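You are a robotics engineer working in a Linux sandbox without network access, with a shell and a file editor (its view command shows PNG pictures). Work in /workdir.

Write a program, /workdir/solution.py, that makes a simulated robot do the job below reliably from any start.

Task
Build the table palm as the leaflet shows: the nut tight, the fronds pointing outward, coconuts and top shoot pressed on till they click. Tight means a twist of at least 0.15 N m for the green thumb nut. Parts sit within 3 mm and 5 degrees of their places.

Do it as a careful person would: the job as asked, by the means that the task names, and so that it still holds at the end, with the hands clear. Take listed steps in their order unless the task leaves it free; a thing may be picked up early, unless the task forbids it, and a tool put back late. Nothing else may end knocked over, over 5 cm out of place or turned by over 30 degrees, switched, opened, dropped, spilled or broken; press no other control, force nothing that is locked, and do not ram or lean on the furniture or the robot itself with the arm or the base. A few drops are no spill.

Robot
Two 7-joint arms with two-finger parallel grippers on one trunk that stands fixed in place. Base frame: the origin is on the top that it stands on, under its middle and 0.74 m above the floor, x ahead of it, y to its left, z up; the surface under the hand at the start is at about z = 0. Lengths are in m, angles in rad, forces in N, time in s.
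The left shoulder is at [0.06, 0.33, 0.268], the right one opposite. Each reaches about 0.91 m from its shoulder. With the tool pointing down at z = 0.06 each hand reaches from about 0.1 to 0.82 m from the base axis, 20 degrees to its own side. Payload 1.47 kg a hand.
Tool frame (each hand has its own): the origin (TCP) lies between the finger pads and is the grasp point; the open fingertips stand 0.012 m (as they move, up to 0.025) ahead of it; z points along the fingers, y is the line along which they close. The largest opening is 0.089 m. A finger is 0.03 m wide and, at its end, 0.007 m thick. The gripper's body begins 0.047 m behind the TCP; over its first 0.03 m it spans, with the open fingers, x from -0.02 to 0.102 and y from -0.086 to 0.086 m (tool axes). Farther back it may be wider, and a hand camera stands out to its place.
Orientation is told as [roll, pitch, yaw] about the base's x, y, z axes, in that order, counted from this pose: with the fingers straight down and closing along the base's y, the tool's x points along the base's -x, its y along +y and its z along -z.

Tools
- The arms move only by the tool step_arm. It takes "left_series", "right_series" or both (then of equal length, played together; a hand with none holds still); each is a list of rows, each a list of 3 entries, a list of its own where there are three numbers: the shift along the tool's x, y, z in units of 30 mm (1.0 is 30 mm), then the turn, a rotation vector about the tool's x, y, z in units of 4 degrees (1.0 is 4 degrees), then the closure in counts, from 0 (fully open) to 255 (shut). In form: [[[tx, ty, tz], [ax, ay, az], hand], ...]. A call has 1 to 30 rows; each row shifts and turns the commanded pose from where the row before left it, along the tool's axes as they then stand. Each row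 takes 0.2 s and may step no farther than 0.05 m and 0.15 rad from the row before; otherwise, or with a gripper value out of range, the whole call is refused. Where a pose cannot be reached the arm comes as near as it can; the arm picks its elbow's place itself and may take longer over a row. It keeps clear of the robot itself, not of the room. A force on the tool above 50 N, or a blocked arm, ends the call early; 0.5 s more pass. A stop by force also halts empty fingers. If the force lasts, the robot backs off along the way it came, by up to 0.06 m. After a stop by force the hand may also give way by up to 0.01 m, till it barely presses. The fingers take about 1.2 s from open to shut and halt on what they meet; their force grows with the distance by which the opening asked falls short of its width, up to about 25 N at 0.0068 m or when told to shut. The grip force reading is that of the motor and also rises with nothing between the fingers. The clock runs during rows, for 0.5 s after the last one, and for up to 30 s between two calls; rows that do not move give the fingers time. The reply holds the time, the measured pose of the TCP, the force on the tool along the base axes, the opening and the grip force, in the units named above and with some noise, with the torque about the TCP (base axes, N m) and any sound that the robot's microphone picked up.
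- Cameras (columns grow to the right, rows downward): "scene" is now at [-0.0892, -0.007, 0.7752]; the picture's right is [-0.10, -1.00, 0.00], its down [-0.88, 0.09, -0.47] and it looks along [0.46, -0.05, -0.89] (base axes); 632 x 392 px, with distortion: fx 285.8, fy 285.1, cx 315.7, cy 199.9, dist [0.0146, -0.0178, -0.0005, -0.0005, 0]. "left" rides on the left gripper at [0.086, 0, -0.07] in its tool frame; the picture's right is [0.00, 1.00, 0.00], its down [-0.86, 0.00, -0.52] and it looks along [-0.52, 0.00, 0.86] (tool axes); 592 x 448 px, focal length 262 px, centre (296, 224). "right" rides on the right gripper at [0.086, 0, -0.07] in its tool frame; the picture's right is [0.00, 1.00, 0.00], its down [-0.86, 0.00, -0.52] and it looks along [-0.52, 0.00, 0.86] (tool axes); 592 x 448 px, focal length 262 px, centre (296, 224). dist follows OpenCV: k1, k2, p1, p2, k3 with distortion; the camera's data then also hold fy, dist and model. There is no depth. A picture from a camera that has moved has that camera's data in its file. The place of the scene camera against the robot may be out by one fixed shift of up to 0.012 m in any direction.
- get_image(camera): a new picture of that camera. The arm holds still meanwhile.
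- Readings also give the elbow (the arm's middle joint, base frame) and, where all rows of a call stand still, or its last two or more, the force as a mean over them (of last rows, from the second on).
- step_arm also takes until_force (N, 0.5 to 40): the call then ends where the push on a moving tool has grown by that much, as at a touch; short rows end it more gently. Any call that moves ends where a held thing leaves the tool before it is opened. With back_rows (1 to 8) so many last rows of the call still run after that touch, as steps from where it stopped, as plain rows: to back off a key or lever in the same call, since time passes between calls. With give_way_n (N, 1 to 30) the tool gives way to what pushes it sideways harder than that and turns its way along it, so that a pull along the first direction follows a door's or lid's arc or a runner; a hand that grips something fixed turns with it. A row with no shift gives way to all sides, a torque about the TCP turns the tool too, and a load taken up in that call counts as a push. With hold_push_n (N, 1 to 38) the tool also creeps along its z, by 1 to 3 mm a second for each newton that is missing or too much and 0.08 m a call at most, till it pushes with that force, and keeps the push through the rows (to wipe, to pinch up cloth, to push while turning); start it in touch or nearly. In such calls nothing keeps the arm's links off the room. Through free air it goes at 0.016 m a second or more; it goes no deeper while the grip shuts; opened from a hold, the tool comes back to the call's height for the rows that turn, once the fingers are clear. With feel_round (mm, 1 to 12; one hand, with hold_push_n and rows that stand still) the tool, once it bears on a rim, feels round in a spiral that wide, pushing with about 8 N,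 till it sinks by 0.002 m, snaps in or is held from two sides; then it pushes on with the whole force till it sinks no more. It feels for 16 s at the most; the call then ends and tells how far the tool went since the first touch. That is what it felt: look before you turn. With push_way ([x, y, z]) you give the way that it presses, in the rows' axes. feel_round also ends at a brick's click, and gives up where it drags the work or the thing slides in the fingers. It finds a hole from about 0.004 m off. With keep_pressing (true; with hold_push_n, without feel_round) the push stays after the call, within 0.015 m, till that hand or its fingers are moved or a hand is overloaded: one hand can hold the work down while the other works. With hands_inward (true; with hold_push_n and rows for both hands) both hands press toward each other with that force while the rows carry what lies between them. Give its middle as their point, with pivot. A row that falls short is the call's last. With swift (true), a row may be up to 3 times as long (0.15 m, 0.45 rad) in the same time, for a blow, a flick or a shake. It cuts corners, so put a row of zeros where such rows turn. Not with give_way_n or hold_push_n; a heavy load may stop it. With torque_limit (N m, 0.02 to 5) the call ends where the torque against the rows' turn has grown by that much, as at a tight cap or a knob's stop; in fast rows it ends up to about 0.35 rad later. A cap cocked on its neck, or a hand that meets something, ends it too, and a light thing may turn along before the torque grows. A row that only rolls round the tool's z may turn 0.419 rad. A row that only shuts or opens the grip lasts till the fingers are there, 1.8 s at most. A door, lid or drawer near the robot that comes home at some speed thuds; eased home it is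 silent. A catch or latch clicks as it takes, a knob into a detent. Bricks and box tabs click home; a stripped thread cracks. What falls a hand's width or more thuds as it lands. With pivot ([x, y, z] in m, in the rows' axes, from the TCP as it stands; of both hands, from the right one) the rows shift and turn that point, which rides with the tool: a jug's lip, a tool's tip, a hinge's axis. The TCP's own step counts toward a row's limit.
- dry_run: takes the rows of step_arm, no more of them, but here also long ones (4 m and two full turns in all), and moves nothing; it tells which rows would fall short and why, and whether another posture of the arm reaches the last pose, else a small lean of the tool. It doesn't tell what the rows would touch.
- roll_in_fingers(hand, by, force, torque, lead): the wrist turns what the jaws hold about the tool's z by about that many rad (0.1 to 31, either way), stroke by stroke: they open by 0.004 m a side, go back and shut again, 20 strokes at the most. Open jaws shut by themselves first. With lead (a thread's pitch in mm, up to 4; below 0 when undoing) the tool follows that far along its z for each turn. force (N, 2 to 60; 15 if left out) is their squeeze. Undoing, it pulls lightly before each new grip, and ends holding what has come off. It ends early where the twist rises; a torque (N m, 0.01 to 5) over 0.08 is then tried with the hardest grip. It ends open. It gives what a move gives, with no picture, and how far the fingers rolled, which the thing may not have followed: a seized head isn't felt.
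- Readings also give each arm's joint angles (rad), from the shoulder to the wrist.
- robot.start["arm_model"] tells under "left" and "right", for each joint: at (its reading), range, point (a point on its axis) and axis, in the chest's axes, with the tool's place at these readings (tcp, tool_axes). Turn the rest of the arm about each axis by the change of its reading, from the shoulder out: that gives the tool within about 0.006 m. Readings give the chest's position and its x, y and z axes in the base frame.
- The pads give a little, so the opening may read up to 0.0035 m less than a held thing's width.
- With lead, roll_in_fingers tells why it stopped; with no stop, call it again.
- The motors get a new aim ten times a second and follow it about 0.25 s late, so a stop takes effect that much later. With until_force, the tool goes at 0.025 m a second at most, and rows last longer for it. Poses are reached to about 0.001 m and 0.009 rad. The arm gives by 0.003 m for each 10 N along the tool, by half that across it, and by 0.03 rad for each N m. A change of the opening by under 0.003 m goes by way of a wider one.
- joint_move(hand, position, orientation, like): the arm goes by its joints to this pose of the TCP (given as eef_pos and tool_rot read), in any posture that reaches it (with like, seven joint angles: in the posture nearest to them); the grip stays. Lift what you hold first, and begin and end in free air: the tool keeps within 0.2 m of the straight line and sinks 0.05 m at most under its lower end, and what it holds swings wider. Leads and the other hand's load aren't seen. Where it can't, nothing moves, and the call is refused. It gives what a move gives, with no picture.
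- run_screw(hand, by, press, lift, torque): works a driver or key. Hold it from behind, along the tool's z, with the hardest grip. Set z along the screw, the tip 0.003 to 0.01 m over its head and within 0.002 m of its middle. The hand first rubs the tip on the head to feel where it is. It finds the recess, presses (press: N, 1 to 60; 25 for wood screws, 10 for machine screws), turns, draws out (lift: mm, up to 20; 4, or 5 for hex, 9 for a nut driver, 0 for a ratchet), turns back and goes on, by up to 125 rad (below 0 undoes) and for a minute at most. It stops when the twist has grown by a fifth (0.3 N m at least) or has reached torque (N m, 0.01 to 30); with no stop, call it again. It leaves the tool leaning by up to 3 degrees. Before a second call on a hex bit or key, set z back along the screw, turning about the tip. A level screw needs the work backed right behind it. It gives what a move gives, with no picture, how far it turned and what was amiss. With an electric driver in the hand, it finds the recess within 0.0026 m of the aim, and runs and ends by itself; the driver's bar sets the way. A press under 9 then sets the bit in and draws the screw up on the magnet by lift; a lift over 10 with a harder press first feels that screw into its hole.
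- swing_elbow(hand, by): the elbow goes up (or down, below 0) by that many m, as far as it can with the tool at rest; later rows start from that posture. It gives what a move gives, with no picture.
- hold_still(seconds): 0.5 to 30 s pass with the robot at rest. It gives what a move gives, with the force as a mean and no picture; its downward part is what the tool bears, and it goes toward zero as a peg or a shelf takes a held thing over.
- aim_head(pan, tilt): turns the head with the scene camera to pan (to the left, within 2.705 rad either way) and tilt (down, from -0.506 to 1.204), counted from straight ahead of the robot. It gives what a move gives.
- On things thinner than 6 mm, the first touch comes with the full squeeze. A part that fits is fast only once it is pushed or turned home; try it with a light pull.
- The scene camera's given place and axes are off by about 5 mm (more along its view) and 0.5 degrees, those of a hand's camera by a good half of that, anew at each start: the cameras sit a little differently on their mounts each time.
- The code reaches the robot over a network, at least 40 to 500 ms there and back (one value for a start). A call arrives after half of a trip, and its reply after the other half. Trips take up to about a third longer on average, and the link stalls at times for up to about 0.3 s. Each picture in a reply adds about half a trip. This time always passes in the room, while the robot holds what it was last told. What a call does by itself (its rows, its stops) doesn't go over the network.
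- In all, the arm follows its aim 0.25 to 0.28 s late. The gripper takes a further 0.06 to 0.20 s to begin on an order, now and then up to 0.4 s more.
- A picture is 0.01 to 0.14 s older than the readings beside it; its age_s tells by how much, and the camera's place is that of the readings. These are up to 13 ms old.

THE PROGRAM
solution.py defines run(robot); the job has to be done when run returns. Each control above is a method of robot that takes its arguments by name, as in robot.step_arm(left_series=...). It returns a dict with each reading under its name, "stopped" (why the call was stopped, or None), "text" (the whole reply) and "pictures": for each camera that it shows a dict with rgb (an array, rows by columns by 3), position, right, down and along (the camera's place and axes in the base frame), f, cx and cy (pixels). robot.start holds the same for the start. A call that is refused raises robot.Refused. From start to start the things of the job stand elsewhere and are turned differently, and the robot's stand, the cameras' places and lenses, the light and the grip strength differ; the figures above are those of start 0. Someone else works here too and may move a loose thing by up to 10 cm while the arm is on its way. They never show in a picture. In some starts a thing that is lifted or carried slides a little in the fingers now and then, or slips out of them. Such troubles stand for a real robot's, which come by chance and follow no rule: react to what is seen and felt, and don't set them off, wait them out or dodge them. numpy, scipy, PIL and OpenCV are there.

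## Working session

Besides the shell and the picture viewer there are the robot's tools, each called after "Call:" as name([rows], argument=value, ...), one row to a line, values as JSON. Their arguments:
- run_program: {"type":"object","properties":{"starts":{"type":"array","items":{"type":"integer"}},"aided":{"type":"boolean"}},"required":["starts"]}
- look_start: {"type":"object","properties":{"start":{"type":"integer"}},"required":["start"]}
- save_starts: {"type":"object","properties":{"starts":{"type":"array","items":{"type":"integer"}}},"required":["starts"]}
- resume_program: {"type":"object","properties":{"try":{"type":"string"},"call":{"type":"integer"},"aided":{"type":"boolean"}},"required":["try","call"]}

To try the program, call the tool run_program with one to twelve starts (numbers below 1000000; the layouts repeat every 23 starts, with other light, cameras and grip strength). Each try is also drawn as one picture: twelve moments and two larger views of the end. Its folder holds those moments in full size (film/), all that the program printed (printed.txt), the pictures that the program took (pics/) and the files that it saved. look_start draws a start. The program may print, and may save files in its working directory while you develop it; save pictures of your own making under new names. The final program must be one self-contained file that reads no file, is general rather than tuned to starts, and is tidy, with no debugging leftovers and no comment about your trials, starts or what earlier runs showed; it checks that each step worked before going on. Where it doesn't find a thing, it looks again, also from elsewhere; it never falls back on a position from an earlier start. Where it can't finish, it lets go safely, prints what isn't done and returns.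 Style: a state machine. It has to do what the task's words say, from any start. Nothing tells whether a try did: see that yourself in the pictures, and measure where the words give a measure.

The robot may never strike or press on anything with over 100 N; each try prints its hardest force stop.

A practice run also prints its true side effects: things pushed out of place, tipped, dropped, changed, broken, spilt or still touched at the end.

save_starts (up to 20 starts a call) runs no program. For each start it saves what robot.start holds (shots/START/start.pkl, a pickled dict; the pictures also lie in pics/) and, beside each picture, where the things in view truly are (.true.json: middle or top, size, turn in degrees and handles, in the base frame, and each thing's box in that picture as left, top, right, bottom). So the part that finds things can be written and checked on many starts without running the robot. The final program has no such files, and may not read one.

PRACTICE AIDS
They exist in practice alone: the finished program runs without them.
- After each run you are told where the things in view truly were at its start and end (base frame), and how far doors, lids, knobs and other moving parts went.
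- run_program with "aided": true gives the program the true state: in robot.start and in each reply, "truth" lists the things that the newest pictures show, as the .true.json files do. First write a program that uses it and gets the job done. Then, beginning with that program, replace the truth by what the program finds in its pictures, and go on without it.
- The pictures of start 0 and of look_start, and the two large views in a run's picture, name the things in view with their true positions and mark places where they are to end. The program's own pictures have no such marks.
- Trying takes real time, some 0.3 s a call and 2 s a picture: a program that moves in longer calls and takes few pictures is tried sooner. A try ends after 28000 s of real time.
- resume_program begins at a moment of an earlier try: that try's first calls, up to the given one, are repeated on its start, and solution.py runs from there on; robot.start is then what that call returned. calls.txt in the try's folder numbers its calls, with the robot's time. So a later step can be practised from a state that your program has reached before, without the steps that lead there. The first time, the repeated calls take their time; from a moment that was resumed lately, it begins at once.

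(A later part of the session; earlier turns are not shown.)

```bash
cd /workdir/dev && cat src/c_view.py src/d_hand.py src/e_fit.py src/f_parts.py
```

```text
# ---------------------------------------------------------------- pictures

LENS = shift(0.086, 0, -0.07) @ turn(y=-31.14 * DEG) @ turn(z=90 * DEG)


def camera_frame(picture):
    axes = np.array([picture["right"], picture["down"], picture["along"]], float).T
    return frame(picture["position"], Rotation.from_matrix(axes).as_matrix())


def hue(colours):
    """Red and blue against green, on a log scale: a colour without its brightness."""
    logs = np.log(np.maximum(colours, 0) + 4)
    return logs[..., [0, 2]] - logs[..., 1:2]


def sample(image, pixels):
    pixels = np.asarray(pixels, np.float32)
    flat = pixels.reshape(-1, 2)
    padded = np.pad(flat, ((0, 256 - len(flat) % 256), (0, 0))).reshape(-1, 256, 2)
    values = cv2.remap(image, padded, None, cv2.INTER_LINEAR).reshape((-1,) + image.shape[2:])
    return values[:len(flat)].reshape(pixels.shape[:-1] + image.shape[2:])


class View:
    """A picture from a hand's camera."""

    def __init__(self, picture, arm):
        self.arm, self.gap = arm, arm.gap
        self.rgb = np.ascontiguousarray(picture["rgb"])
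        self.size = np.array(self.rgb.shape[1::-1])
        self.focal = picture["f"]
        self.centre = np.array([picture["cx"], picture["cy"]]) - 0.5
        self.told = camera_frame(picture)
        self.tool = self.told @ inverse(LENS)
        self.liked = None, None

    @cached_property
    def halved(self):
        half = object.__new__(View)
        half.arm, half.gap, half.told, half.tool, half.liked = self.arm, self.gap, self.told, self.tool, (None, None)
        half.size, half.focal, half.centre = self.size // 2, self.focal / 2, (self.centre - 0.5) / 2
        half.rgb = cv2.resize(self.rgb, tuple(half.size), interpolation=cv2.INTER_AREA)
        half.free = cv2.erode(self.free, np.ones((2, 2)))[1::2, 1::2]
        return half

    def without(self, parts):
        """The same picture, with these parts left out like the hand."""
        other, covered = copy.copy(self), np.zeros_like(self.free)
        for part in parts:
            for solid in part.shape.solids:
                self.paint(covered, carry(part.pose, solid), 1)
        other.__dict__.pop("halved", None)
        other.free = self.free * (1 - cv2.dilate(covered, np.ones((7, 7))))
        return other

    def coarse(self, place):
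        """The picture at a size that gives about a millimetre a pixel at this place."""
        return self.halved if norm(self.eye - place) < 0.21 else self

    @cached_property
    def colour(self):
        return cv2.GaussianBlur(self.rgb.astype(np.float32), (0, 0), 0.6)

    @cached_property
    def free(self):
        """The pixels that the hand does not hide."""
        free = np.zeros(self.rgb.shape[:2], np.uint8)
        free[3:-3, 3:-3] = 1
        for solid in hand_solids(self.gap)[:5]:
            self.paint(free, carry(self.tool, solid), 0)
        return cv2.erode(free, np.ones((3, 3)))

    @cached_property
    def edges(self):
        """How clear an edge (0 to 255) lies at each pixel, across each of eight directions."""
        across, down = (cv2.Sobel(self.colour, -1, *order, scale=1 / 8) for order in ((1, 0), (0, 1)))
        xx, xy, yy = (cv2.transform(a * b, np.ones((1, 3))) for a, b in ((across, across), (across, down), (down, down)))
        total = np.sqrt(xx + yy)
        directions = np.arange(8) * np.pi / 8
        along = [np.cos(a) ** 2 * xx + np.sin(2 * a) * xy + np.sin(a) ** 2 * yy for a in directions]
        slopes = [np.maximum(total * (np.maximum(square, 0) / (xx + yy + 1e-6)) ** 2 - 1, 0) for square in along]
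        return np.array([255 * slope / (slope + 4) for slope in slopes], np.uint8)

    @cached_property
    def sparkle(self):
        """How much whiter each pixel is than those round it."""
        pale = self.rgb.min(2).astype(np.float32)
        return cv2.GaussianBlur(pale, (0, 0), 1.2) - cv2.GaussianBlur(pale, (0, 0), 2.4)

    @cached_property
    def white_spots(self):
        """Pixel positions of small bright dots."""
        pale, peak = self.rgb.min(2).astype(np.float32), self.sparkle
        rows, columns = np.nonzero((peak == cv2.dilate(peak, np.ones((3, 3)))) & (peak > 3) & (self.free > 0))
        spots = []
        for index, (dy, dx) in ((columns, (0, 1)), (rows, (1, 0))):
            before, here, after = (peak[rows + k * dy, columns + k * dx] for k in (-1, 0, 1))
            spots.append(index + (after - before) / (2 * (2 * here - before - after) + 1e-6))
        spots = np.column_stack(spots)
        if not len(spots):
            return spots
        round_about = sample(pale, spots[:, None] + circle(4.0, 0, 12)[:, :2])
        centre = sample(pale, spots)
        return spots[np.sort(round_about)[:, -2] < centre - 0.5 * (centre - np.median(round_about, 1))]

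    def likeness(self, shape):
        if self.liked[0] is not shape:
            self.liked = shape, np.uint8(255 * np.sqrt(shape.likeness(hue(self.colour))))
        return self.liked[1]

    def shows(self, pixels):
        return sample(self.free, pixels) > 0

    @property
    def pose(self):
        return self.told @ self.arm.mount

    @property
    def eye(self):
        return self.pose[:3, 3]

    def local(self, points):
        pose = self.pose
        return (np.asarray(points) - pose[:3, 3]) @ pose[:3, :3]

    def project(self, points):
        local = self.local(points)
        return local[..., :2] / np.maximum(local[..., 2:], 1e-3) * self.focal + self.centre

    def rays(self, pixels):
        flat = (np.asarray(pixels, float) - self.centre) / self.focal
        return np.concatenate([flat, np.ones(flat.shape[:-1] + (1,))], -1) @ self.pose[:3, :3].T

    def on_level(self, pixels, z):
        rays = self.rays(pixels)
        return self.eye + rays * ((z - self.eye[2]) / np.minimum(rays[..., 2], -1e-3))[..., None]

    def paint(self, image, points, value):
        """Fills the outline of a convex solid."""
        outline = cv2.convexHull(np.clip(self.project(points) * 16, -1e6, 1e6).astype(np.int32))
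        cv2.fillConvexPoly(image, outline, value, shift=4)

    def level_map(self, z):
        """The matrix that takes (x, y, 1) on the level z to pixels."""
        lens = np.array([[self.focal, 0, self.centre[0]], [0, self.focal, self.centre[1]], [0, 0, 1]])
        seen = inverse(self.pose)[:3]
        return lens @ np.c_[seen[:, :2], seen[:, 2] * z + seen[:, 3]]


def surface_points(views):
    """Points on the things in three pictures taken side by side, by sweeping a level through the room."""
    main, others = views[0], views[1:]
    size, above = tuple(main.size), main.eye[2]
    baseline = max(norm(view.eye - main.eye) for view in others)
    levels = [-0.04]
    while levels[-1] < above - 0.11:
        depth = above - levels[-1]
        levels.append(levels[-1] + depth ** 2 / main.focal / baseline * (0.8 + 4 * max(levels[-1], 0) / above))
    levels = np.r_[np.linspace(-0.9, -0.6, 4), levels]
    detail = [view.colour - cv2.GaussianBlur(view.colour, (0, 0), 2.5) for view in views]
    detail = [image * cv2.erode(view.free, np.ones((9, 9)))[..., None] for image, view in zip(detail, views)]
    costs = np.empty((len(levels), size[1], size[0]), np.float32)
    add_up = np.ones((1, 3), np.float32)
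    strength = cv2.blur(cv2.transform(np.abs(detail[0]), add_up), (7, 7))
    for cost, z in zip(costs, levels):
        misfits = []
        for view, image in zip(others, detail[1:]):
            warp = view.level_map(z) @ np.linalg.inv(main.level_map(z))
            moved = cv2.warpPerspective(image, warp, size, flags=cv2.INTER_LINEAR | cv2.WARP_INVERSE_MAP)
            misfits.append(cv2.blur(cv2.transform(cv2.absdiff(moved, detail[0]), add_up), (7, 7)))
        cost[:] = (misfits[0] + misfits[1] + np.maximum(*misfits)) / 3
    best = np.clip(costs.argmin(0), 1, len(levels) - 2)
    before, least, after = (np.take_along_axis(costs, (best + k)[None], 0)[0] for k in (-1, 0, 1))
    fine = best + np.clip((before - after) / (2 * np.maximum(before, after) - 2 * least + 1e-6), -0.5, 0.5)
    for k in range(-2, 3):
        np.put_along_axis(costs, np.clip(best + k, 0, len(levels) - 1)[None], np.inf, 0)
    sure = (least < 0.72 * costs.min(0)) & (least < 0.7 * strength) & (best > 4) & (main.free > 0)
    sure &= np.abs(cv2.medianBlur(fine.astype(np.float32), 5) - fine) < 1
    patches, _ = ndimage.label(sure & (ndimage.maximum_filter(best * sure, 3) - best <= 2))
    sure = (np.bincount(patches.ravel())[patches] > 40 + 7000 * np.maximum(levels[best], 0) ** 2) & (patches > 0)
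    rows, columns = np.nonzero(sure)
    return main.on_level(np.c_[columns, rows], np.interp(fine[sure], np.arange(len(levels)), levels))


# ---------------------------------------------------------------- the hand's own shape

@lru_cache(maxsize=500)
def hand_solids(gap):
    """Corners of convex pieces that make up the hand, in the tool's frame."""
    tip, half = fingertip(gap), gap / 2
    solids = []
    for side in (1, -1):
        finger = np.vstack([grid((-.016, .016), (half + .0016, half + .007), (tip - .0013, tip - .038)),
                            grid((-.0145, .0145), (half,), (tip, tip - .036)),
                            grid((-.008, .008), (half + .012,), (tip - .015, tip - .04))])
        link = np.vstack([grid((-.012, .012), (half + .004, half + .017), (tip - .038,)),
                          grid((-.015, .015), (max(half - .006, 0), half + .038), (tip - .064,)),
                          grid((-.019, .019), (0, .055 + .7 * half), (-.068,)),
                          grid((-.022, .022), (0, .052), (-.1,))])
        solids += [finger * (1, side, 1), link * (1, side, 1)]
    body = np.vstack([grid((-.02, .02), (-.045, .045), (-.047,)), grid((-.0375, .0375), (-.052, .052), (-.085, -.155))])
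    camera = grid((.07, .106), (-.022, .022), (-.058, -.105))
    bracket = grid((.03, .09), (-.022, .022), (-.095, -.15))
    wrist = lathe((.045, -.15), (.045, -.3), corners=8)
    return solids + [body, camera, bracket, wrist]


def finger_shape(gap):
    """The two pads and the plates that bear them, as the hand's camera sees them."""
    tip, half = fingertip(gap), gap / 2
    rounding = circle(2.5 * MM, 0, 12)[:, :2]
    pad = [(x + dx, y, tip + z + dz) for x, y, z in grid((-.012, .012), (half, half + .002), (-.0025, -.032))
           for dx, dz in rounding]
    plate = grid((-.0159, .0159), (half + .0016, half + .0069), (tip - .0013, tip - .036))
    return Shape("fingers", [np.array(solid) * (1, side, 1) for solid in (pad, plate) for side in (1, -1)])


def calibrate(arm, views):
    """Finds how the camera really sits on the hand, from pictures of the open fingers."""
    fingers, tip = finger_shape(np.mean([view.gap for view in views])), fingertip(OPEN)
    placed, best = np.eye(4), -1.0
    for depth in np.arange(-20, 21, 2.5) * MM:
        trial = shift(*(LENS[:3, 2] * depth))
        evidence = []
        for view in views:
            points, normals, _ = fingers.outline(view, view.tool @ trial)
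            pixels = view.project(carry(view.tool @ trial, points))
            dark = np.uint8(255 * np.clip((110 - view.colour.max(2)) / 40, 0, 1))
            ends = points[:, 2] > tip - np.where(points[:, 0] > 0, 0.012, 0.03)
            evidence.append(edge_evidence(view, dark, pixels[ends], normals[ends], 36))
        evidence = np.mean(evidence, 0)
        if evidence.max() > best:
            best, offset = evidence.max(), np.unravel_index(evidence.argmax(), evidence.shape)[::-1]
            distance = views[0].local(carry(views[0].tool @ trial, (0, 0, tip - 0.008)))[2]
            placed = shift(*(LENS[:3, :2] @ (np.array(offset) - 36) * distance / views[0].focal)) @ trial
    start, change = placed @ shift(z=tip), np.zeros(6)
    for reach in (4, 3, 2, 1.5):
        found = []
        for view in views:
            match = matches(fingers, view.tool @ nudged(start, change) @ shift(z=-tip), view, reach,
                            np.ones_like(view.rgb[..., 0]))
            match[3] *= match[0][:, 2] > tip - np.where(match[0][:, 0] > 0, 0.012, 0.03)
            found.append(match)

        def residuals(values):
            trial = nudged(start, values) @ shift(z=-tip)
            return np.concatenate([misfit(view, view.tool @ trial, match) for view, match in zip(views, found)])

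        change = solve(residuals, change, np.array([.005] * 3 + [.002, .002, .002]), reach / 5)
    arm.mount = inverse(LENS) @ inverse(nudged(start, change) @ shift(z=-tip)) @ LENS
    return best


# ---------------------------------------------------------------- fitting shapes to pictures

@dataclass(eq=False)
class Shape:
    """A thing made of convex solids, with the rims of its holes (marks) and its white dots (spots).

    It looks the same after a turn of `period` about its z (0: after any); `rests` are the sides it can lie on."""
    name: str
    solids: list
    hue: tuple = (0, 0)
    marks: list = field(default_factory=list)
    spots: np.ndarray = field(default_factory=lambda: np.zeros((0, 3)))
    period: float = 0.0
    rests: list = field(default_factory=list)

    @cached_property
    def corners(self):
        return np.vstack(self.solids)

    @cached_property
    def middle(self):
        return (self.corners.min(0) + self.corners.max(0)) / 2

    @cached_property
    def radius(self):
        return norm(self.corners - self.middle).max()

    @cached_property
    def faces(self):
        return [np.unique(ConvexHull(solid).equations.round(7), axis=0) for solid in self.solids]

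    def resting(self, down):
        """The pose in which it lies on the table with `down` downward and its middle over the origin."""
        pose = frame(axes=Rotation.align_vectors([(0, 0, -1)], [down])[0].as_matrix())
        return shift(*-carry(pose, self.middle)[:2], -carry(pose, self.corners)[:, 2].min()) @ pose

    @cached_property
    def lies(self):
        """For each of its rests, the poses that look different, a few degrees apart."""
        poses = []
        for down in self.rests:
            period = self.period if abs(down[2]) == 1 and not any(down[:2]) else 360 * DEG
            step = min(0.0032 / self.radius + 3 * DEG, 20 * DEG)
            yaws = np.linspace(0, period, int(period / step) + 1, endpoint=False)
            poses.append([turn(z=yaw) @ self.resting(down) for yaw in yaws])
        return poses

    def likeness(self, hues):
        """How much each of these hues is like the thing's own, from 0 to 1."""
        own = np.array(self.hue, np.float32)
        strength = norm(own)
        along, across = hues @ own / strength, hues @ np.float32([own[1], -own[0]]) / strength
        askew = across / (0.07 + 0.22 * np.maximum(along, 0.5 * strength))
        return np.exp(-0.5 * askew ** 2) * np.interp((along + 0.08) / strength, [0.35, 0.65, 2.0, 3.0], [0, 1, 1, 0])

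    def hides(self, points, eye):
        """Which points (in the shape's frame) the shape itself hides from the eye."""
        hidden = np.zeros(len(points), bool)
        for faces in self.faces:
            closing = (points - eye) @ faces[:, :3].T
            share = -(faces[:, :3] @ eye + faces[:, 3] + 0.3 * MM) / np.where(closing == 0, 1e-12, closing)
            enter = np.where(closing <= 0, share, -np.inf).max(1)
            leave = np.where(closing > 0, share, np.inf).min(1)
            hidden |= (enter < leave) & (enter < 1) & (leave > 0)
        return hidden

    def outline(self, view, pose, spacing=1.5, marks=True):
        """Points along the silhouette and the visible marks, with their outward normals in the picture."""
        loops = [solid[cv2.convexHull(view.project(carry(pose, solid)).astype(np.float32), returnPoints=False)[:, 0]]
                 for solid in self.solids]
        outer = sum(map(len, loops))
        loops += self.marks if marks else []
        starts, ends = np.vstack(loops), np.vstack([np.roll(loop, -1, 0) for loop in loops])
        sides = view.project(carry(pose, ends)) - view.project(carry(pose, starts))
        lengths = np.minimum(norm(sides), 600)
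        travelled = np.arange(spacing / 2, lengths.sum() - 1e-6, spacing)
        side = np.searchsorted(np.cumsum(lengths), travelled)
        share = 1 - (np.cumsum(lengths)[side] - travelled) / lengths[side]
        points = starts[side] + (ends - starts)[side] * share[:, None]
        normals = unit(sides[side] @ [[0, -1], [1, 0]])
        is_outer = side < outer
        keep = np.ones(len(points), bool)
        if len(self.solids) > 1 and len(points):
            covered = np.zeros(view.rgb.shape[:2], np.uint8)
            for solid in self.solids:
                view.paint(covered, carry(pose, solid), 255)
            keep = ~is_outer | (sample(covered, view.project(carry(pose, points)) + 1.6 * normals) < 150)
        if not is_outer.all():
            keep[~is_outer] = ~self.hides(points[~is_outer], carry(inverse(pose), view.eye))
        return points[keep], normals[keep], is_outer[keep]

    def seen_spots(self, view, pose):
        if not len(self.spots):
            return self.spots
        spots = self.spots[~self.hides(self.spots, carry(inverse(pose), view.eye))]
        return spots[view.shows(view.project(carry(pose, spots)))]


def shifted(view, pixels, reach):
    """Flat indices of these pixels under every shift of up to `reach`."""
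    width, height = view.size
    columns, rows = np.rint(pixels).astype(int).T[..., None] + np.arange(-reach, reach + 1)
    return np.clip(rows, 0, height - 1)[:, :, None] * width + np.clip(columns, 0, width - 1)[:, None, :]


def edge_evidence(view, likeness, pixels, normals, reach):
    """For each shift of an outline by up to `reach` pixels: how well it lies on edges with the right colour inside."""
    direction = np.rint(heading(normals) / (np.pi / 8)).astype(int) % 8
    edges = view.edges.ravel()[shifted(view, pixels, reach) + direction[:, None, None] * view.size.prod()]
    inside = 255 if likeness is None else likeness.ravel()[shifted(view, pixels - 1.2 * normals, reach)]
    return (edges.astype(np.uint16) * inside).sum(0, dtype=np.int32) / 255 ** 2 / max(len(pixels), 1)


def evidence(shape, pose, view, reach, count=90):
    """How well the picture bears a pose out (0 to about 1), for each shift by up to `reach` pixels."""
    size = shape.radius * view.focal / max(view.local(carry(pose, shape.middle))[2], 0.03)
    points, normals, outer = shape.outline(view, pose, max(1.5, 6 * size / count))
    pixels = view.project(carry(pose, points))
    if not (outer & view.shows(pixels)).sum() > 0.25 * outer.sum():
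        return np.zeros((2 * reach + 1,) * 2)
    outer, inner = outer & view.shows(pixels), ~outer & view.shows(pixels)
    total = edge_evidence(view, view.likeness(shape), pixels[outer], normals[outer], reach)
    if inner.sum() > 3:
        total *= 0.85 + 0.4 * edge_evidence(view, None, pixels[inner], normals[inner], reach)
    spots = shape.seen_spots(view, pose)
    if len(spots):
        brightness = view.sparkle.ravel()[shifted(view, view.project(carry(pose, spots)), reach)]
        total *= 0.9 + 0.4 * np.clip(brightness / 5, 0, 1).mean(0)
    return total


def nearest_edges(view, pixels, normals, reach):
    """How far along each normal the likeliest edge lies, and how strong it is."""
    steps = np.arange(-reach - 0.75, reach + 0.76, 0.25)
    profiles = sample(view.colour, pixels[:, None] + normals[:, None] * steps[:, None])
    slopes, steps = norm(profiles[:, 4:] - profiles[:, :-4]), steps[2:-2]
    peaks = (slopes[:, 1:-1] >= slopes[:, 2:]) & (slopes[:, 1:-1] >= slopes[:, :-2])
    merit = peaks * np.sqrt(slopes[:, 1:-1]) * np.exp(-0.5 * (steps[1:-1] / reach) ** 2)
    best = merit.argmax(1) + 1
    before, here, after = (slopes[np.arange(len(pixels)), best + k] for k in (-1, 0, 1))
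    offsets = steps[best] + 0.25 * np.clip((after - before) / (2 * (2 * here - before - after) + 1e-6), -1, 1)
    return offsets, here * (merit.max(1) > 0)


def matches(shape, pose, view, reach, free=None):
    """Points of the shape, the pixels that they belong at, the directions in which these hold, and weights."""
    free = view.free if free is None else free
    points, normals, _ = shape.outline(view, pose)
    found = [(np.zeros((0, 3)), np.zeros((0, 2)), np.zeros((0, 2)), np.zeros(0))]
    if len(points):
        pixels = view.project(carry(pose, points))
        offsets, strength = nearest_edges(view, pixels, normals, reach)
        pixels = pixels + normals * offsets[:, None]
        found.append((points, pixels, normals, np.clip((strength - 2) / 10, 0, 1) * (sample(free, pixels) > 0)))
    spots = shape.seen_spots(view, pose)
    if len(spots) and len(view.white_spots):
        distances = norm(view.project(carry(pose, spots))[:, None] - view.white_spots)
        pixels, weights = view.white_spots[distances.argmin(1)], 3.0 * (distances.min(1) < reach + 0.5)
        found += [(spots, pixels, np.tile(axis, (len(spots), 1)), weights) for axis in np.eye(2)]
    return [np.concatenate(column) for column in zip(*found)]


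def misfit(view, pose, match):
    points, pixels, normals, weights = match
    return np.sum((view.project(carry(pose, points)) - pixels) * normals, axis=1) * weights


def solve(residuals, start, spread, scale):
    """Robust least squares for changes whose likely sizes are `spread`, going on from `start`."""
    values = np.array(start, float)
    for _ in range(3):
        errors = residuals(values)
        slopes = np.column_stack([(residuals(values + step) - errors) / 1e-5 for step in 1e-5 * np.eye(len(values))])
        slopes = slopes * spread
        weighted = slopes.T / (1 + (errors / scale) ** 2) / (4 * scale) ** 2
        normal = weighted @ slopes + np.eye(len(values))
        values -= spread * np.linalg.solve(normal, weighted @ errors + values / spread)
    return values


def refine(shape, pose, views, spread, reaches=(5, 3, 2, 1.5), pivot=None, axes=np.eye(3)):
    """The pose near the given one that fits the pictures best; `spread` is its leeway (shift, turn) along `axes`."""
    pivot = shift(*(shape.middle if pivot is None else pivot))
    start, back = pose @ pivot, inverse(pivot)
    change, spread = np.zeros(6), np.asarray(spread, float)

    def changed(values):
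        return nudged(start, np.r_[axes @ values[:3], axes @ values[3:]]) @ back

    for reach in reaches:
        found = [matches(shape, changed(change), view, reach) for view in views]

        def residuals(values):
            trial = changed(values)
            return np.concatenate([misfit(view, trial, match) for view, match in zip(views, found)])

        change = solve(residuals, change, spread, reach / 5)
    return changed(change)

# ---------------------------------------------------------------- the parts (sizes in mm, z up as built in)

UPRIGHT, UPSIDE_DOWN, ON_SIDE = (0, 0, -1), (0, 0, 1), (1, 0, 0)
SOCKETS, SLOTS = circle(26 * MM, 8 * MM, 3), circle(30.8 * MM, 14 * MM, 6)


def turned(*profile, corners=24):
    return lathe(*profile, corners=corners) * MM


def hole(radius, z, centre=(0, 0)):
    return circle(radius * MM, z * MM, 16, centre)


def sixfold(points):
    return [carry(turn(z=k * 60 * DEG), np.array(points) * MM) for k in range(6)]


def ring_shape(name, half_width, dot_radius, colour):
    corner = half_width / np.cos(15 * DEG)
    body = carry(turn(z=15 * DEG), turned((corner, 0.4), (corner, 15.6), corners=12))
    dots = carry(turn(z=15 * DEG), circle(dot_radius, 15.9, 12) * MM)
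    return Shape(name, [body], colour, [hole(4.5, 15.6)], dots, 30 * DEG, [UPRIGHT, UPSIDE_DOWN, ON_SIDE])


def frond_shape():
    tab, block = grid((-5.7, 5.7), (-1.7, 1.7), (0, 12.2)), grid((-7.9, 7.9), (-2.8, 2.8), (12.2, 33.2))
    stalk = np.vstack([grid((x,), (-1.5, 1.5), (z - 1.5, z + 1.5)) for x, z in ((7.9, 32.4), (18, 39.2))])
    cuts = [np.array([(x, 0, z + 1.3), (x, width, z - droop), (x, -width, z - droop)]) for x, z, width, droop in (
        (18, 39.4, 1.5, 1), (34, 44.8, 12.3, 2.8), (53, 46.5, 15.7, 4.6), (72, 41.5, 12.8, 3.7), (89, 31.5, 5.1, 2.1),
        (101.5, 21.3, 1, 0))]
    solids = [tab, block, stalk] + [np.vstack(pair) for pair in zip(cuts, cuts[1:])]
    beads = np.array([(33.8, 0, 48.1), (53.2, 0, 49.5), (72.6, 0, 44.4), (89.6, 0, 34.6)])
    rests = [(0.2, 0, -0.98), (0.02, 0, -1), (-0.09, 0.37, 0.93), (-0.09, -0.37, 0.93), (0.1, 0.91, -0.39),
             (0.1, -0.91, -0.39)]
    return Shape("frond", [solid * MM for solid in solids], (-0.75, -0.56), [], beads * MM, 360 * DEG, rests)


RINGS = [ring_shape("large ring", 25.1, 21.5, (0.34, -0.24)),
         ring_shape("medium ring", 21.1, 17.5, (0.47, -0.58)),
         ring_shape("small ring", 17.4, 13.5, (0.2, -0.67))]
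BASE = Shape("base", [turned((62.3, 0), (62.3, 12), corners=36), turned((60, 12), (25, 23)),
                      turned((4, 23), (4, 186), (3.2, 187), corners=12)], (0.08, -0.22), rests=[UPRIGHT])
COLLAR = Shape("collar", [turned((34.8, 0), (34.8, 8), corners=36), turned((10.8, 8), (10.8, 30))], (0.28, -0.2),
               [hole(4.5, 30)] + [hole(4.0, 8, socket[:2]) for socket in SOCKETS],
               period=120 * DEG, rests=[UPRIGHT, UPSIDE_DOWN, (0.675, 0, 0.737)])
CROWN = Shape("crown", [turned((42.4, 0), (42.4, 14), corners=36), turned((14, 14), (14, 26))], (-0.75, -0.56),
              [hole(4.5, 26)] + sixfold(grid((23.4, 38.2), (-3.5, 3.5), (14,))[[0, 1, 3, 2]]),
              period=60 * DEG, rests=[UPRIGHT, UPSIDE_DOWN, (0.39, 0, 0.92)])
NUT = Shape("nut", [turned((8.6, 0), (8.6, 6.5)), turned((12.6, 6.5), (12.6, 19), (11.6, 20))], (-0.68, -0.51),
            [hole(4.4, 20)], rests=[UPRIGHT, UPSIDE_DOWN, ON_SIDE])
COCONUT = Shape("coconut", [turned((2.9, 0), (2.9, 6.5), corners=12),
                            turned((4.5, 6.5), (10, 10.9), (10.2, 20.5), (6.3, 25), (1, 28.2))], (0.3, -0.33),
                rests=[UPRIGHT, (0.84, 0, -0.54), ON_SIDE, (0.75, 0, 0.66)])
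SHOOT = Shape("top shoot", [turned((3.5, 0), (3.5, 6.5), corners=12), turned((6.8, 6.5), (6.8, 22), (3, 25))]
              + sixfold([(0, 0, 22), (4.9, 0, 30), (7.7, 0, 30), (6.4, 2.4, 30), (6.4, -2.4, 30), (10.8, 0, 44.6)]),
              (-0.4, -0.98), period=60 * DEG, rests=[UPRIGHT, (0.86, 0.5, -0.07)])
FROND = frond_shape()
KIT = {BASE: 1, RINGS[0]: 2, RINGS[1]: 2, RINGS[2]: 2, COLLAR: 1, COCONUT: 3, CROWN: 1, NUT: 1, FROND: 6, SHOOT: 1}
ROD_TOP = 0.187
```

```bash
cd /workdir/dev && cat src/g_terrain.py src/h_table.py
```

```text
# ---------------------------------------------------------------- what stands on the table

CELL = 4 * MM
MAP_CORNER = np.array([-0.4, -1.15])
MAP_CELLS = (400, 575)


def cells(points):
    index = np.floor((points[..., :2] - MAP_CORNER) / CELL).astype(int)
    return np.clip(index[..., 0], 0, MAP_CELLS[0] - 1), np.clip(index[..., 1], 0, MAP_CELLS[1] - 1)


def mark_footprint(mask, points, value=1):
    outline = cv2.convexHull((((points[:, :2] - MAP_CORNER) / CELL - 0.5)[:, ::-1] * 16).astype(np.int32))
    return cv2.fillConvexPoly(mask, outline, float(value), shift=4)


def footprint(points, margin=0.0):
    """The map's cells under a convex solid."""
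    return widened(mark_footprint(np.zeros(MAP_CELLS, np.uint8), points), margin) > 0


def widened(heights, margin):
    size = 2 * int(round(margin / CELL)) + 1
    return cv2.dilate(heights, cv2.getStructuringElement(cv2.MORPH_ELLIPSE, (size, size)))


class Scan:
    """What three pictures, taken side by side, show of the things' surfaces."""

    def __init__(self, views):
        self.views, self.view = views, views[0]
        self.points = surface_points(views)
        columns, rows = np.rint(self.view.project(self.points)).astype(int).T
        self.colours = self.view.colour[rows, columns]
        self.level = np.median(np.r_[0, self.points[np.abs(self.points[:, 2]) < 0.008, 2]])
        self.heights = np.full(self.view.rgb.shape[:2], -1, np.float32)
        self.heights[rows, columns] = self.points[:, 2]

    def verdict(self, points):
        """+1 for points that this scan sees too, -1 for points that it sees through."""
        pixels = np.rint(self.view.project(points))
        near = sample(cv2.dilate(self.heights, np.ones((7, 7))) + 1, pixels) - 1
        here = sample(self.heights + 1, pixels) - 1
        tolerance = 0.008 + 0.1 * points[:, 2]
        return 1 * (np.abs(near - points[:, 2]) < tolerance) - 1 * ((here > -0.5) & (near < points[:, 2] - tolerance))

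    def heights_apart_from(self, parts, others):
        """The height over each cell (NaN: not seen), without the parts and without what the other scans see through."""
        masks = np.zeros((2,) + self.heights.shape, np.uint8)
        for part in parts:
            for solid in part.shape.solids:
                corners = carry(part.pose, solid)
                if self.view.local(corners)[:, 2].min() > 0.02:
                    self.view.paint(masks[int(corners[:, 2].max() > 0.07)], corners, 1)
        low, tall = (sample(widened(mask, 9 * CELL), self.view.project(self.points)) > 0 for mask in masks)
        points = self.points[(self.points[:, 2] > -0.015) & ~tall & ~(low & (self.points[:, 2] < 0.08))]
        raised = points[:, 2] > 0.012
        if raised.any():
            raised[raised] = sum(other.verdict(points[raised]) for other in others) < 0
        points = points[~raised]
        heights = np.full(MAP_CELLS, -1, np.float32)
        np.maximum.at(heights, cells(points), np.maximum(points[:, 2] - self.level, 0))
        heights = np.minimum(heights, ndimage.rank_filter(heights, -3, 3))
        return np.where(heights < 0, np.nan, heights)


def tall_things(heights, unseen):
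    """Things that stand high, their gaps filled. They may slope down on any side where no ground was seen."""
    tall = np.where(heights > 0.06, heights, 0)
    patches, _ = ndimage.label(widened(np.uint8(tall > 0), 5 * CELL))
    sizes = np.bincount(patches[tall > 0], minlength=patches.max() + 1)
    tall[sizes[patches] < 14] = 0
    slope = np.where(sizes[patches] > 150, tall, 0)
    distance, nearest = ndimage.distance_transform_edt(tall == 0, return_indices=True)
    nearby = np.minimum(tall[tuple(nearest)] + 1.7 * CELL * np.float32(distance), tall.max())
    for patch in np.nonzero(sizes > 150)[0]:
        outline = footprint(MAP_CORNER + (np.argwhere((patches == patch) & (tall > 0)) + 0.5) * CELL)
        tall = np.where(outline & (tall == 0), nearby, tall)
    for _ in range(20):
        slope = np.maximum(slope, widened(slope, 2 * CELL) - 3.5 * CELL)
    ground = ndimage.uniform_filter(np.float32(~unseen & (heights < 0.011)), 5) > 0.4
    return np.where(unseen & (widened(np.uint8(ground), 5 * CELL) == 0), np.maximum(slope, tall), tall)


def low_things(heights, unseen, hidden):
    """Things that lie low. The scans show them too wide, so they are trimmed, except toward what is hidden."""
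    heights = np.where(unseen, -widened(-widened(heights, 4 * CELL), 4 * CELL), heights)
    heights = np.where(hidden, 0.06, cv2.medianBlur(np.minimum(heights, 0.06), 5))
    heights = -widened(-heights, 2 * CELL)
    patches, _ = ndimage.label((heights > 0.009) & ~hidden)
    return heights * (patches > 0) * (np.bincount(patches.ravel())[patches] > 25)


class Relief:
    """Heights over the table, for keeping clear of things."""

    def __init__(self, heights, columns):
        self.heights, self.columns, self.cache = heights, columns, {}

    def clearance(self, points, margin, with_columns=True):
        """How far the lowest of each set of points stays above whatever lies within `margin` of it."""
        key = margin, with_columns
        if key not in self.cache:
            self.cache[key] = widened(np.maximum(self.heights, self.columns * with_columns), margin)
        return (points[..., 2] - self.cache[key][cells(points)]).min(-1)

    def hand_clearance(self, poses, gap):
        fingers, body = hand_points(round(gap, 3))
        return np.minimum(self.clearance(carry(poses, fingers), CELL),
                          self.clearance(carry(poses, body), 2 * CELL) - 0.005)

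    def arm_clearance(self, arm, joints):
        poses, _, pivots = arm.chain(joints)
        share = np.linspace(0, 1, 8)[:, None, None]
        links = [(pivots[:, 3], pivots[:, 5]), (pivots[:, 5], poses[:, :3, 3] - 0.26 * poses[:, :3, 2])]
        points = np.concatenate([start + share * (end - start) for start, end in links]).swapaxes(0, 1)
        return self.clearance(points, 0.056, with_columns=False) - 0.056

    def open_sight(self, eyes, target, radius):
        """Whether nothing stands between each eye and a thing of this radius."""
        way = eyes - target
        steps = np.arange(radius + 0.012, 0.3, CELL)[:, None, None]
        points = target + np.minimum(steps, norm(way)[:, None]) * unit(way)
        return self.clearance(points.swapaxes(0, 1), 2 * CELL) > 0


def skin(solids, spacing):
    """Points on and in convex solids, at most about `spacing` apart."""
    points = []
    for solid in solids:
        for corners in solid[ConvexHull(solid).simplices]:
            count = int(np.ceil(norm(corners - np.roll(corners, 1, 0)).max() / spacing))
            shares = np.array([(a, b, count - a - b) for a in range(count + 1) for b in range(count + 1 - a)]) / count
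            points.append(shares @ corners)
    points = np.vstack(solids + points)
    return points[np.unique(np.rint(points / spacing), axis=0, return_index=True)[1]]


@lru_cache(maxsize=None)
def hand_points(gap):
    solids = hand_solids(gap)
    return (np.vstack([solids[0], solids[2], skin([solids[0], solids[2]], 0.006)]),
            skin([solids[1], solids[3], *solids[4:]], 0.016))


@dataclass(eq=False)
class Part:
    shape: Shape
    pose: np.ndarray
    state: str = "loose"
    score: float = 0.0
    views: list = field(default_factory=list)

    @property
    def middle(self):
        return carry(self.pose, self.shape.middle)

    @property
    def footprint(self):
        mask = np.zeros(MAP_CELLS, np.uint8)
        for solid in self.shape.solids:
            mark_footprint(mask, carry(self.pose, solid))
        return mask > 0


class Table:
    """All that is known of the things on the table, and how the arms get about among them."""

    def __init__(self, arms):
        self.arms, self.parts = arms, []
        self.clutter = np.zeros(MAP_CELLS, np.float32)
        self.columns = np.zeros(MAP_CELLS, np.float32)
        for arm in arms:
            self.columns[footprint(circle(0.064, 0, centre=arm.shoulder))] = 0.015
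            self.columns[footprint(circle(0.05, 0, centre=arm.shoulder))] = 0.33
        self.columns[footprint(circle(0.06, 0))] = 0.05
        self.columns[footprint(grid((-0.12, 0.08), (-0.033, 0.033), (0,)))] = 0.115
        self.columns[footprint(grid((-0.1, 0.0), (-0.02, 0.02), (0,)))] = 0.8

    def map_clutter(self, scans):
        """Maps what the scans show besides the known parts and the robot."""
        layers = np.array([scan.heights_apart_from(self.parts, [other for other in scans if other is not scan])
                           for scan in scans])
        seen = np.isfinite(layers).any(0) & (widened(self.columns, 0.016) == 0)
        highest, usual = np.zeros((2,) + MAP_CELLS, np.float32)
        highest[seen], usual[seen] = np.nanmax(layers[:, seen], 0), np.nanmedian(layers[:, seen], 0)
        hidden = widened(np.uint8(sum((part.footprint for part in self.parts), np.zeros(MAP_CELLS)) > 0), 0.012) > 0
        self.clutter = np.maximum(tall_things(highest, ~seen), low_things(usual, ~seen, hidden)) * ~hidden

    def relief(self, *left_out):
        tops = []
        for part in self.parts:
            if part not in left_out and part.state != "held":
                for solid in part.shape.solids:
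                    corners = carry(part.pose, solid)
                    tops.append((corners[:, 2].max(), corners))
        heights = np.zeros(MAP_CELLS, np.float32)
        for top, corners in sorted(tops, key=first):
            mark_footprint(heights, corners, top)
        return Relief(np.maximum(heights, self.clutter), self.columns)

    def judge(self, arm, poses, gap, relief):
        """A cost for each tool pose: infinite where it is out of reach or touches something."""
        costs = np.full(len(poses), np.inf)
        clearance = relief.hand_clearance(poses, gap)
        clear = np.nonzero(clearance > 0.5 * MM)[0]
        if len(clear):
            joints, room = arm.postures(poses[clear])
            strain = 4 * np.maximum(0.45 - room, 0) + 3 * np.maximum(0.3 - np.abs(joints[:, 5]), 0)
            strain += 0.1 * np.abs(joints[:, 6]) + 0.3 * np.maximum(np.abs(joints[:, 4]) - 0.8, 0)
            costs[clear] = np.where((room > 0.03) & (relief.arm_clearance(arm, joints) > 0), strain, np.inf)
        return costs

    def route(self, arm, goal, relief, load=None):
        """Poses that lead up, over everything and straight down to goal, or None. `load`: held points, tool frame."""
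        points = np.vstack(hand_points(round(arm.gap, 2)) + (() if load is None else (load,)))
        start, end = arm.polar(arm.aim, arm.joints[6]), arm.polar(goal, arm.postures(goal[None])[0][0, 6])
        ways = [[end]]
        for radius in (0.42, 0.3):
            ways.append([np.r_[radius, start[1:4], 0, 0], np.r_[radius, end[1:4], 0, 0], end])
        for way in ways:
            poses = np.array([arm.aim] + arm.sweep([start] + way))
            line = poses[:, 2, 3].copy()
            needed = line - relief.clearance(carry(poses, points), 0.016) + 0.016
            for _ in range(3):
                needed = ndimage.maximum_filter1d(needed, 3)
                floor = np.maximum(needed, line if load is None else min(line[0], line[-1]))
                poses[:, 2, 3] = np.minimum(np.maximum.accumulate(floor), np.maximum.accumulate(floor[::-1])[::-1])
                joints, room = arm.postures(poses)
                lacking = np.maximum(-relief.arm_clearance(arm, joints), 0)
                if lacking.max() < 2 * MM:
                    break
                needed = np.where(lacking > 0, poses[:, 2, 3] + lacking + 5 * MM, needed)
            if lacking.max() < 2 * MM and poses[:, 2, 3].max() < 0.55:
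                path = [arm.aim]
                for pose in [*poses, goal]:
                    if norm(difference(pose, path[-1])) > 1e-4:
                        path += straight(path[-1], pose, 0.045 if load is None else 0.035, 0.14)
                if len(path) == 1 or arm.reaches(path[1:]):
                    return path[1:] or path
        return None

    def vantage_points(self, arm, target, radius, distance, relief):
        """Tool poses from which the arm's camera sees a thing, and their costs."""
        sight = (LENS @ arm.mount)[:3] @ np.array([[0, 0], [-0.22, 0], [0.975, 0], [0, 1]])
        options = list(itertools.product(np.arange(0, 360, 24) * DEG, np.array([-25, -5, 20, 42]) * DEG,
                                         np.array([1, 1.25, 1.6, 2.1]) * distance))
        poses = np.array([tool_pose(target, yaw, tilt) @ shift(*-(sight @ (far, 1))) for yaw, tilt, far in options])
        costs = self.judge(arm, poses, arm.gap, relief) + [2.5 * (far / distance - 1) for _, _, far in options]
        eyes = carry(poses, LENS[:3, 3])
        costs[~relief.open_sight(eyes, target, radius) | (relief.hand_clearance(poses, arm.gap) < 0.015)] = np.inf
        return poses, costs

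    def views_of(self, arm, target, radius, distance, apart=40 * DEG):
        """Yields pictures of a place, each from another side."""
        relief = self.relief()
        poses, costs = self.vantage_points(arm, target, radius, distance, relief)
        sights = carry(poses, LENS[:3, 3]) - target
        twists = np.array([arm.polar(pose)[3] for pose in poses])
        while np.isfinite(costs).any():
            best = np.argmin(costs + 0.35 * np.abs(twists - arm.polar(arm.aim, arm.joints[6])[3]))
            path = self.route(arm, poses[best], relief)
            costs[best] = np.inf
            if path is not None:
                arm.play(path, settle=2)
                costs += 6 * np.maximum(1 - angle_between(sights, sights[best]) / apart, 0)
                yield arm.look()


STATIONS = [(0.28, -50, 10), (0.28, 10, 10), (0.28, 70, 10), (0.54, 45, 22), (0.54, 3, 22), (0.54, -38, 22)]
SURVEY_HEIGHT = 0.38


def survey(arms, stations=STATIONS, height=SURVEY_HEIGHT):
    """Both hands pass over the table, side by side, and scan it from each station (radius, bearing, tilt)."""
    scans = []
    for arm in arms:
        arm.closure = 255
    mirrored = [station for _, ring in itertools.groupby(stations, lambda station: station[0])
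                for station in list(ring)[::-1]]
    for pair in zip(stations, mirrored):
        views = {arm: [] for arm in arms}
        for offset in ((0, 0), (0, 0.06), (0.06, 0)):
            paths = {}
            for arm, (radius, bearing, tilt) in zip(arms, pair):
                bearing = arm.outward * bearing * DEG
                station = arm.from_polar(radius, bearing, height, tilt=tilt * DEG)
                paths[arm] = arm.arc(shift(*turn(z=bearing)[:2, :2] @ offset) @ station)
            play_together(paths, settle=2)
            for arm in arms:
                views[arm].append(arm.look())
        scans += [Scan(trio) for trio in views.values() if norm(trio[0].eye - trio[2].eye) > 0.04]
    return scans


def parking_pose(arm):
    return arm.from_polar(0.4, arm.outward * 70 * DEG, 0.4)
```

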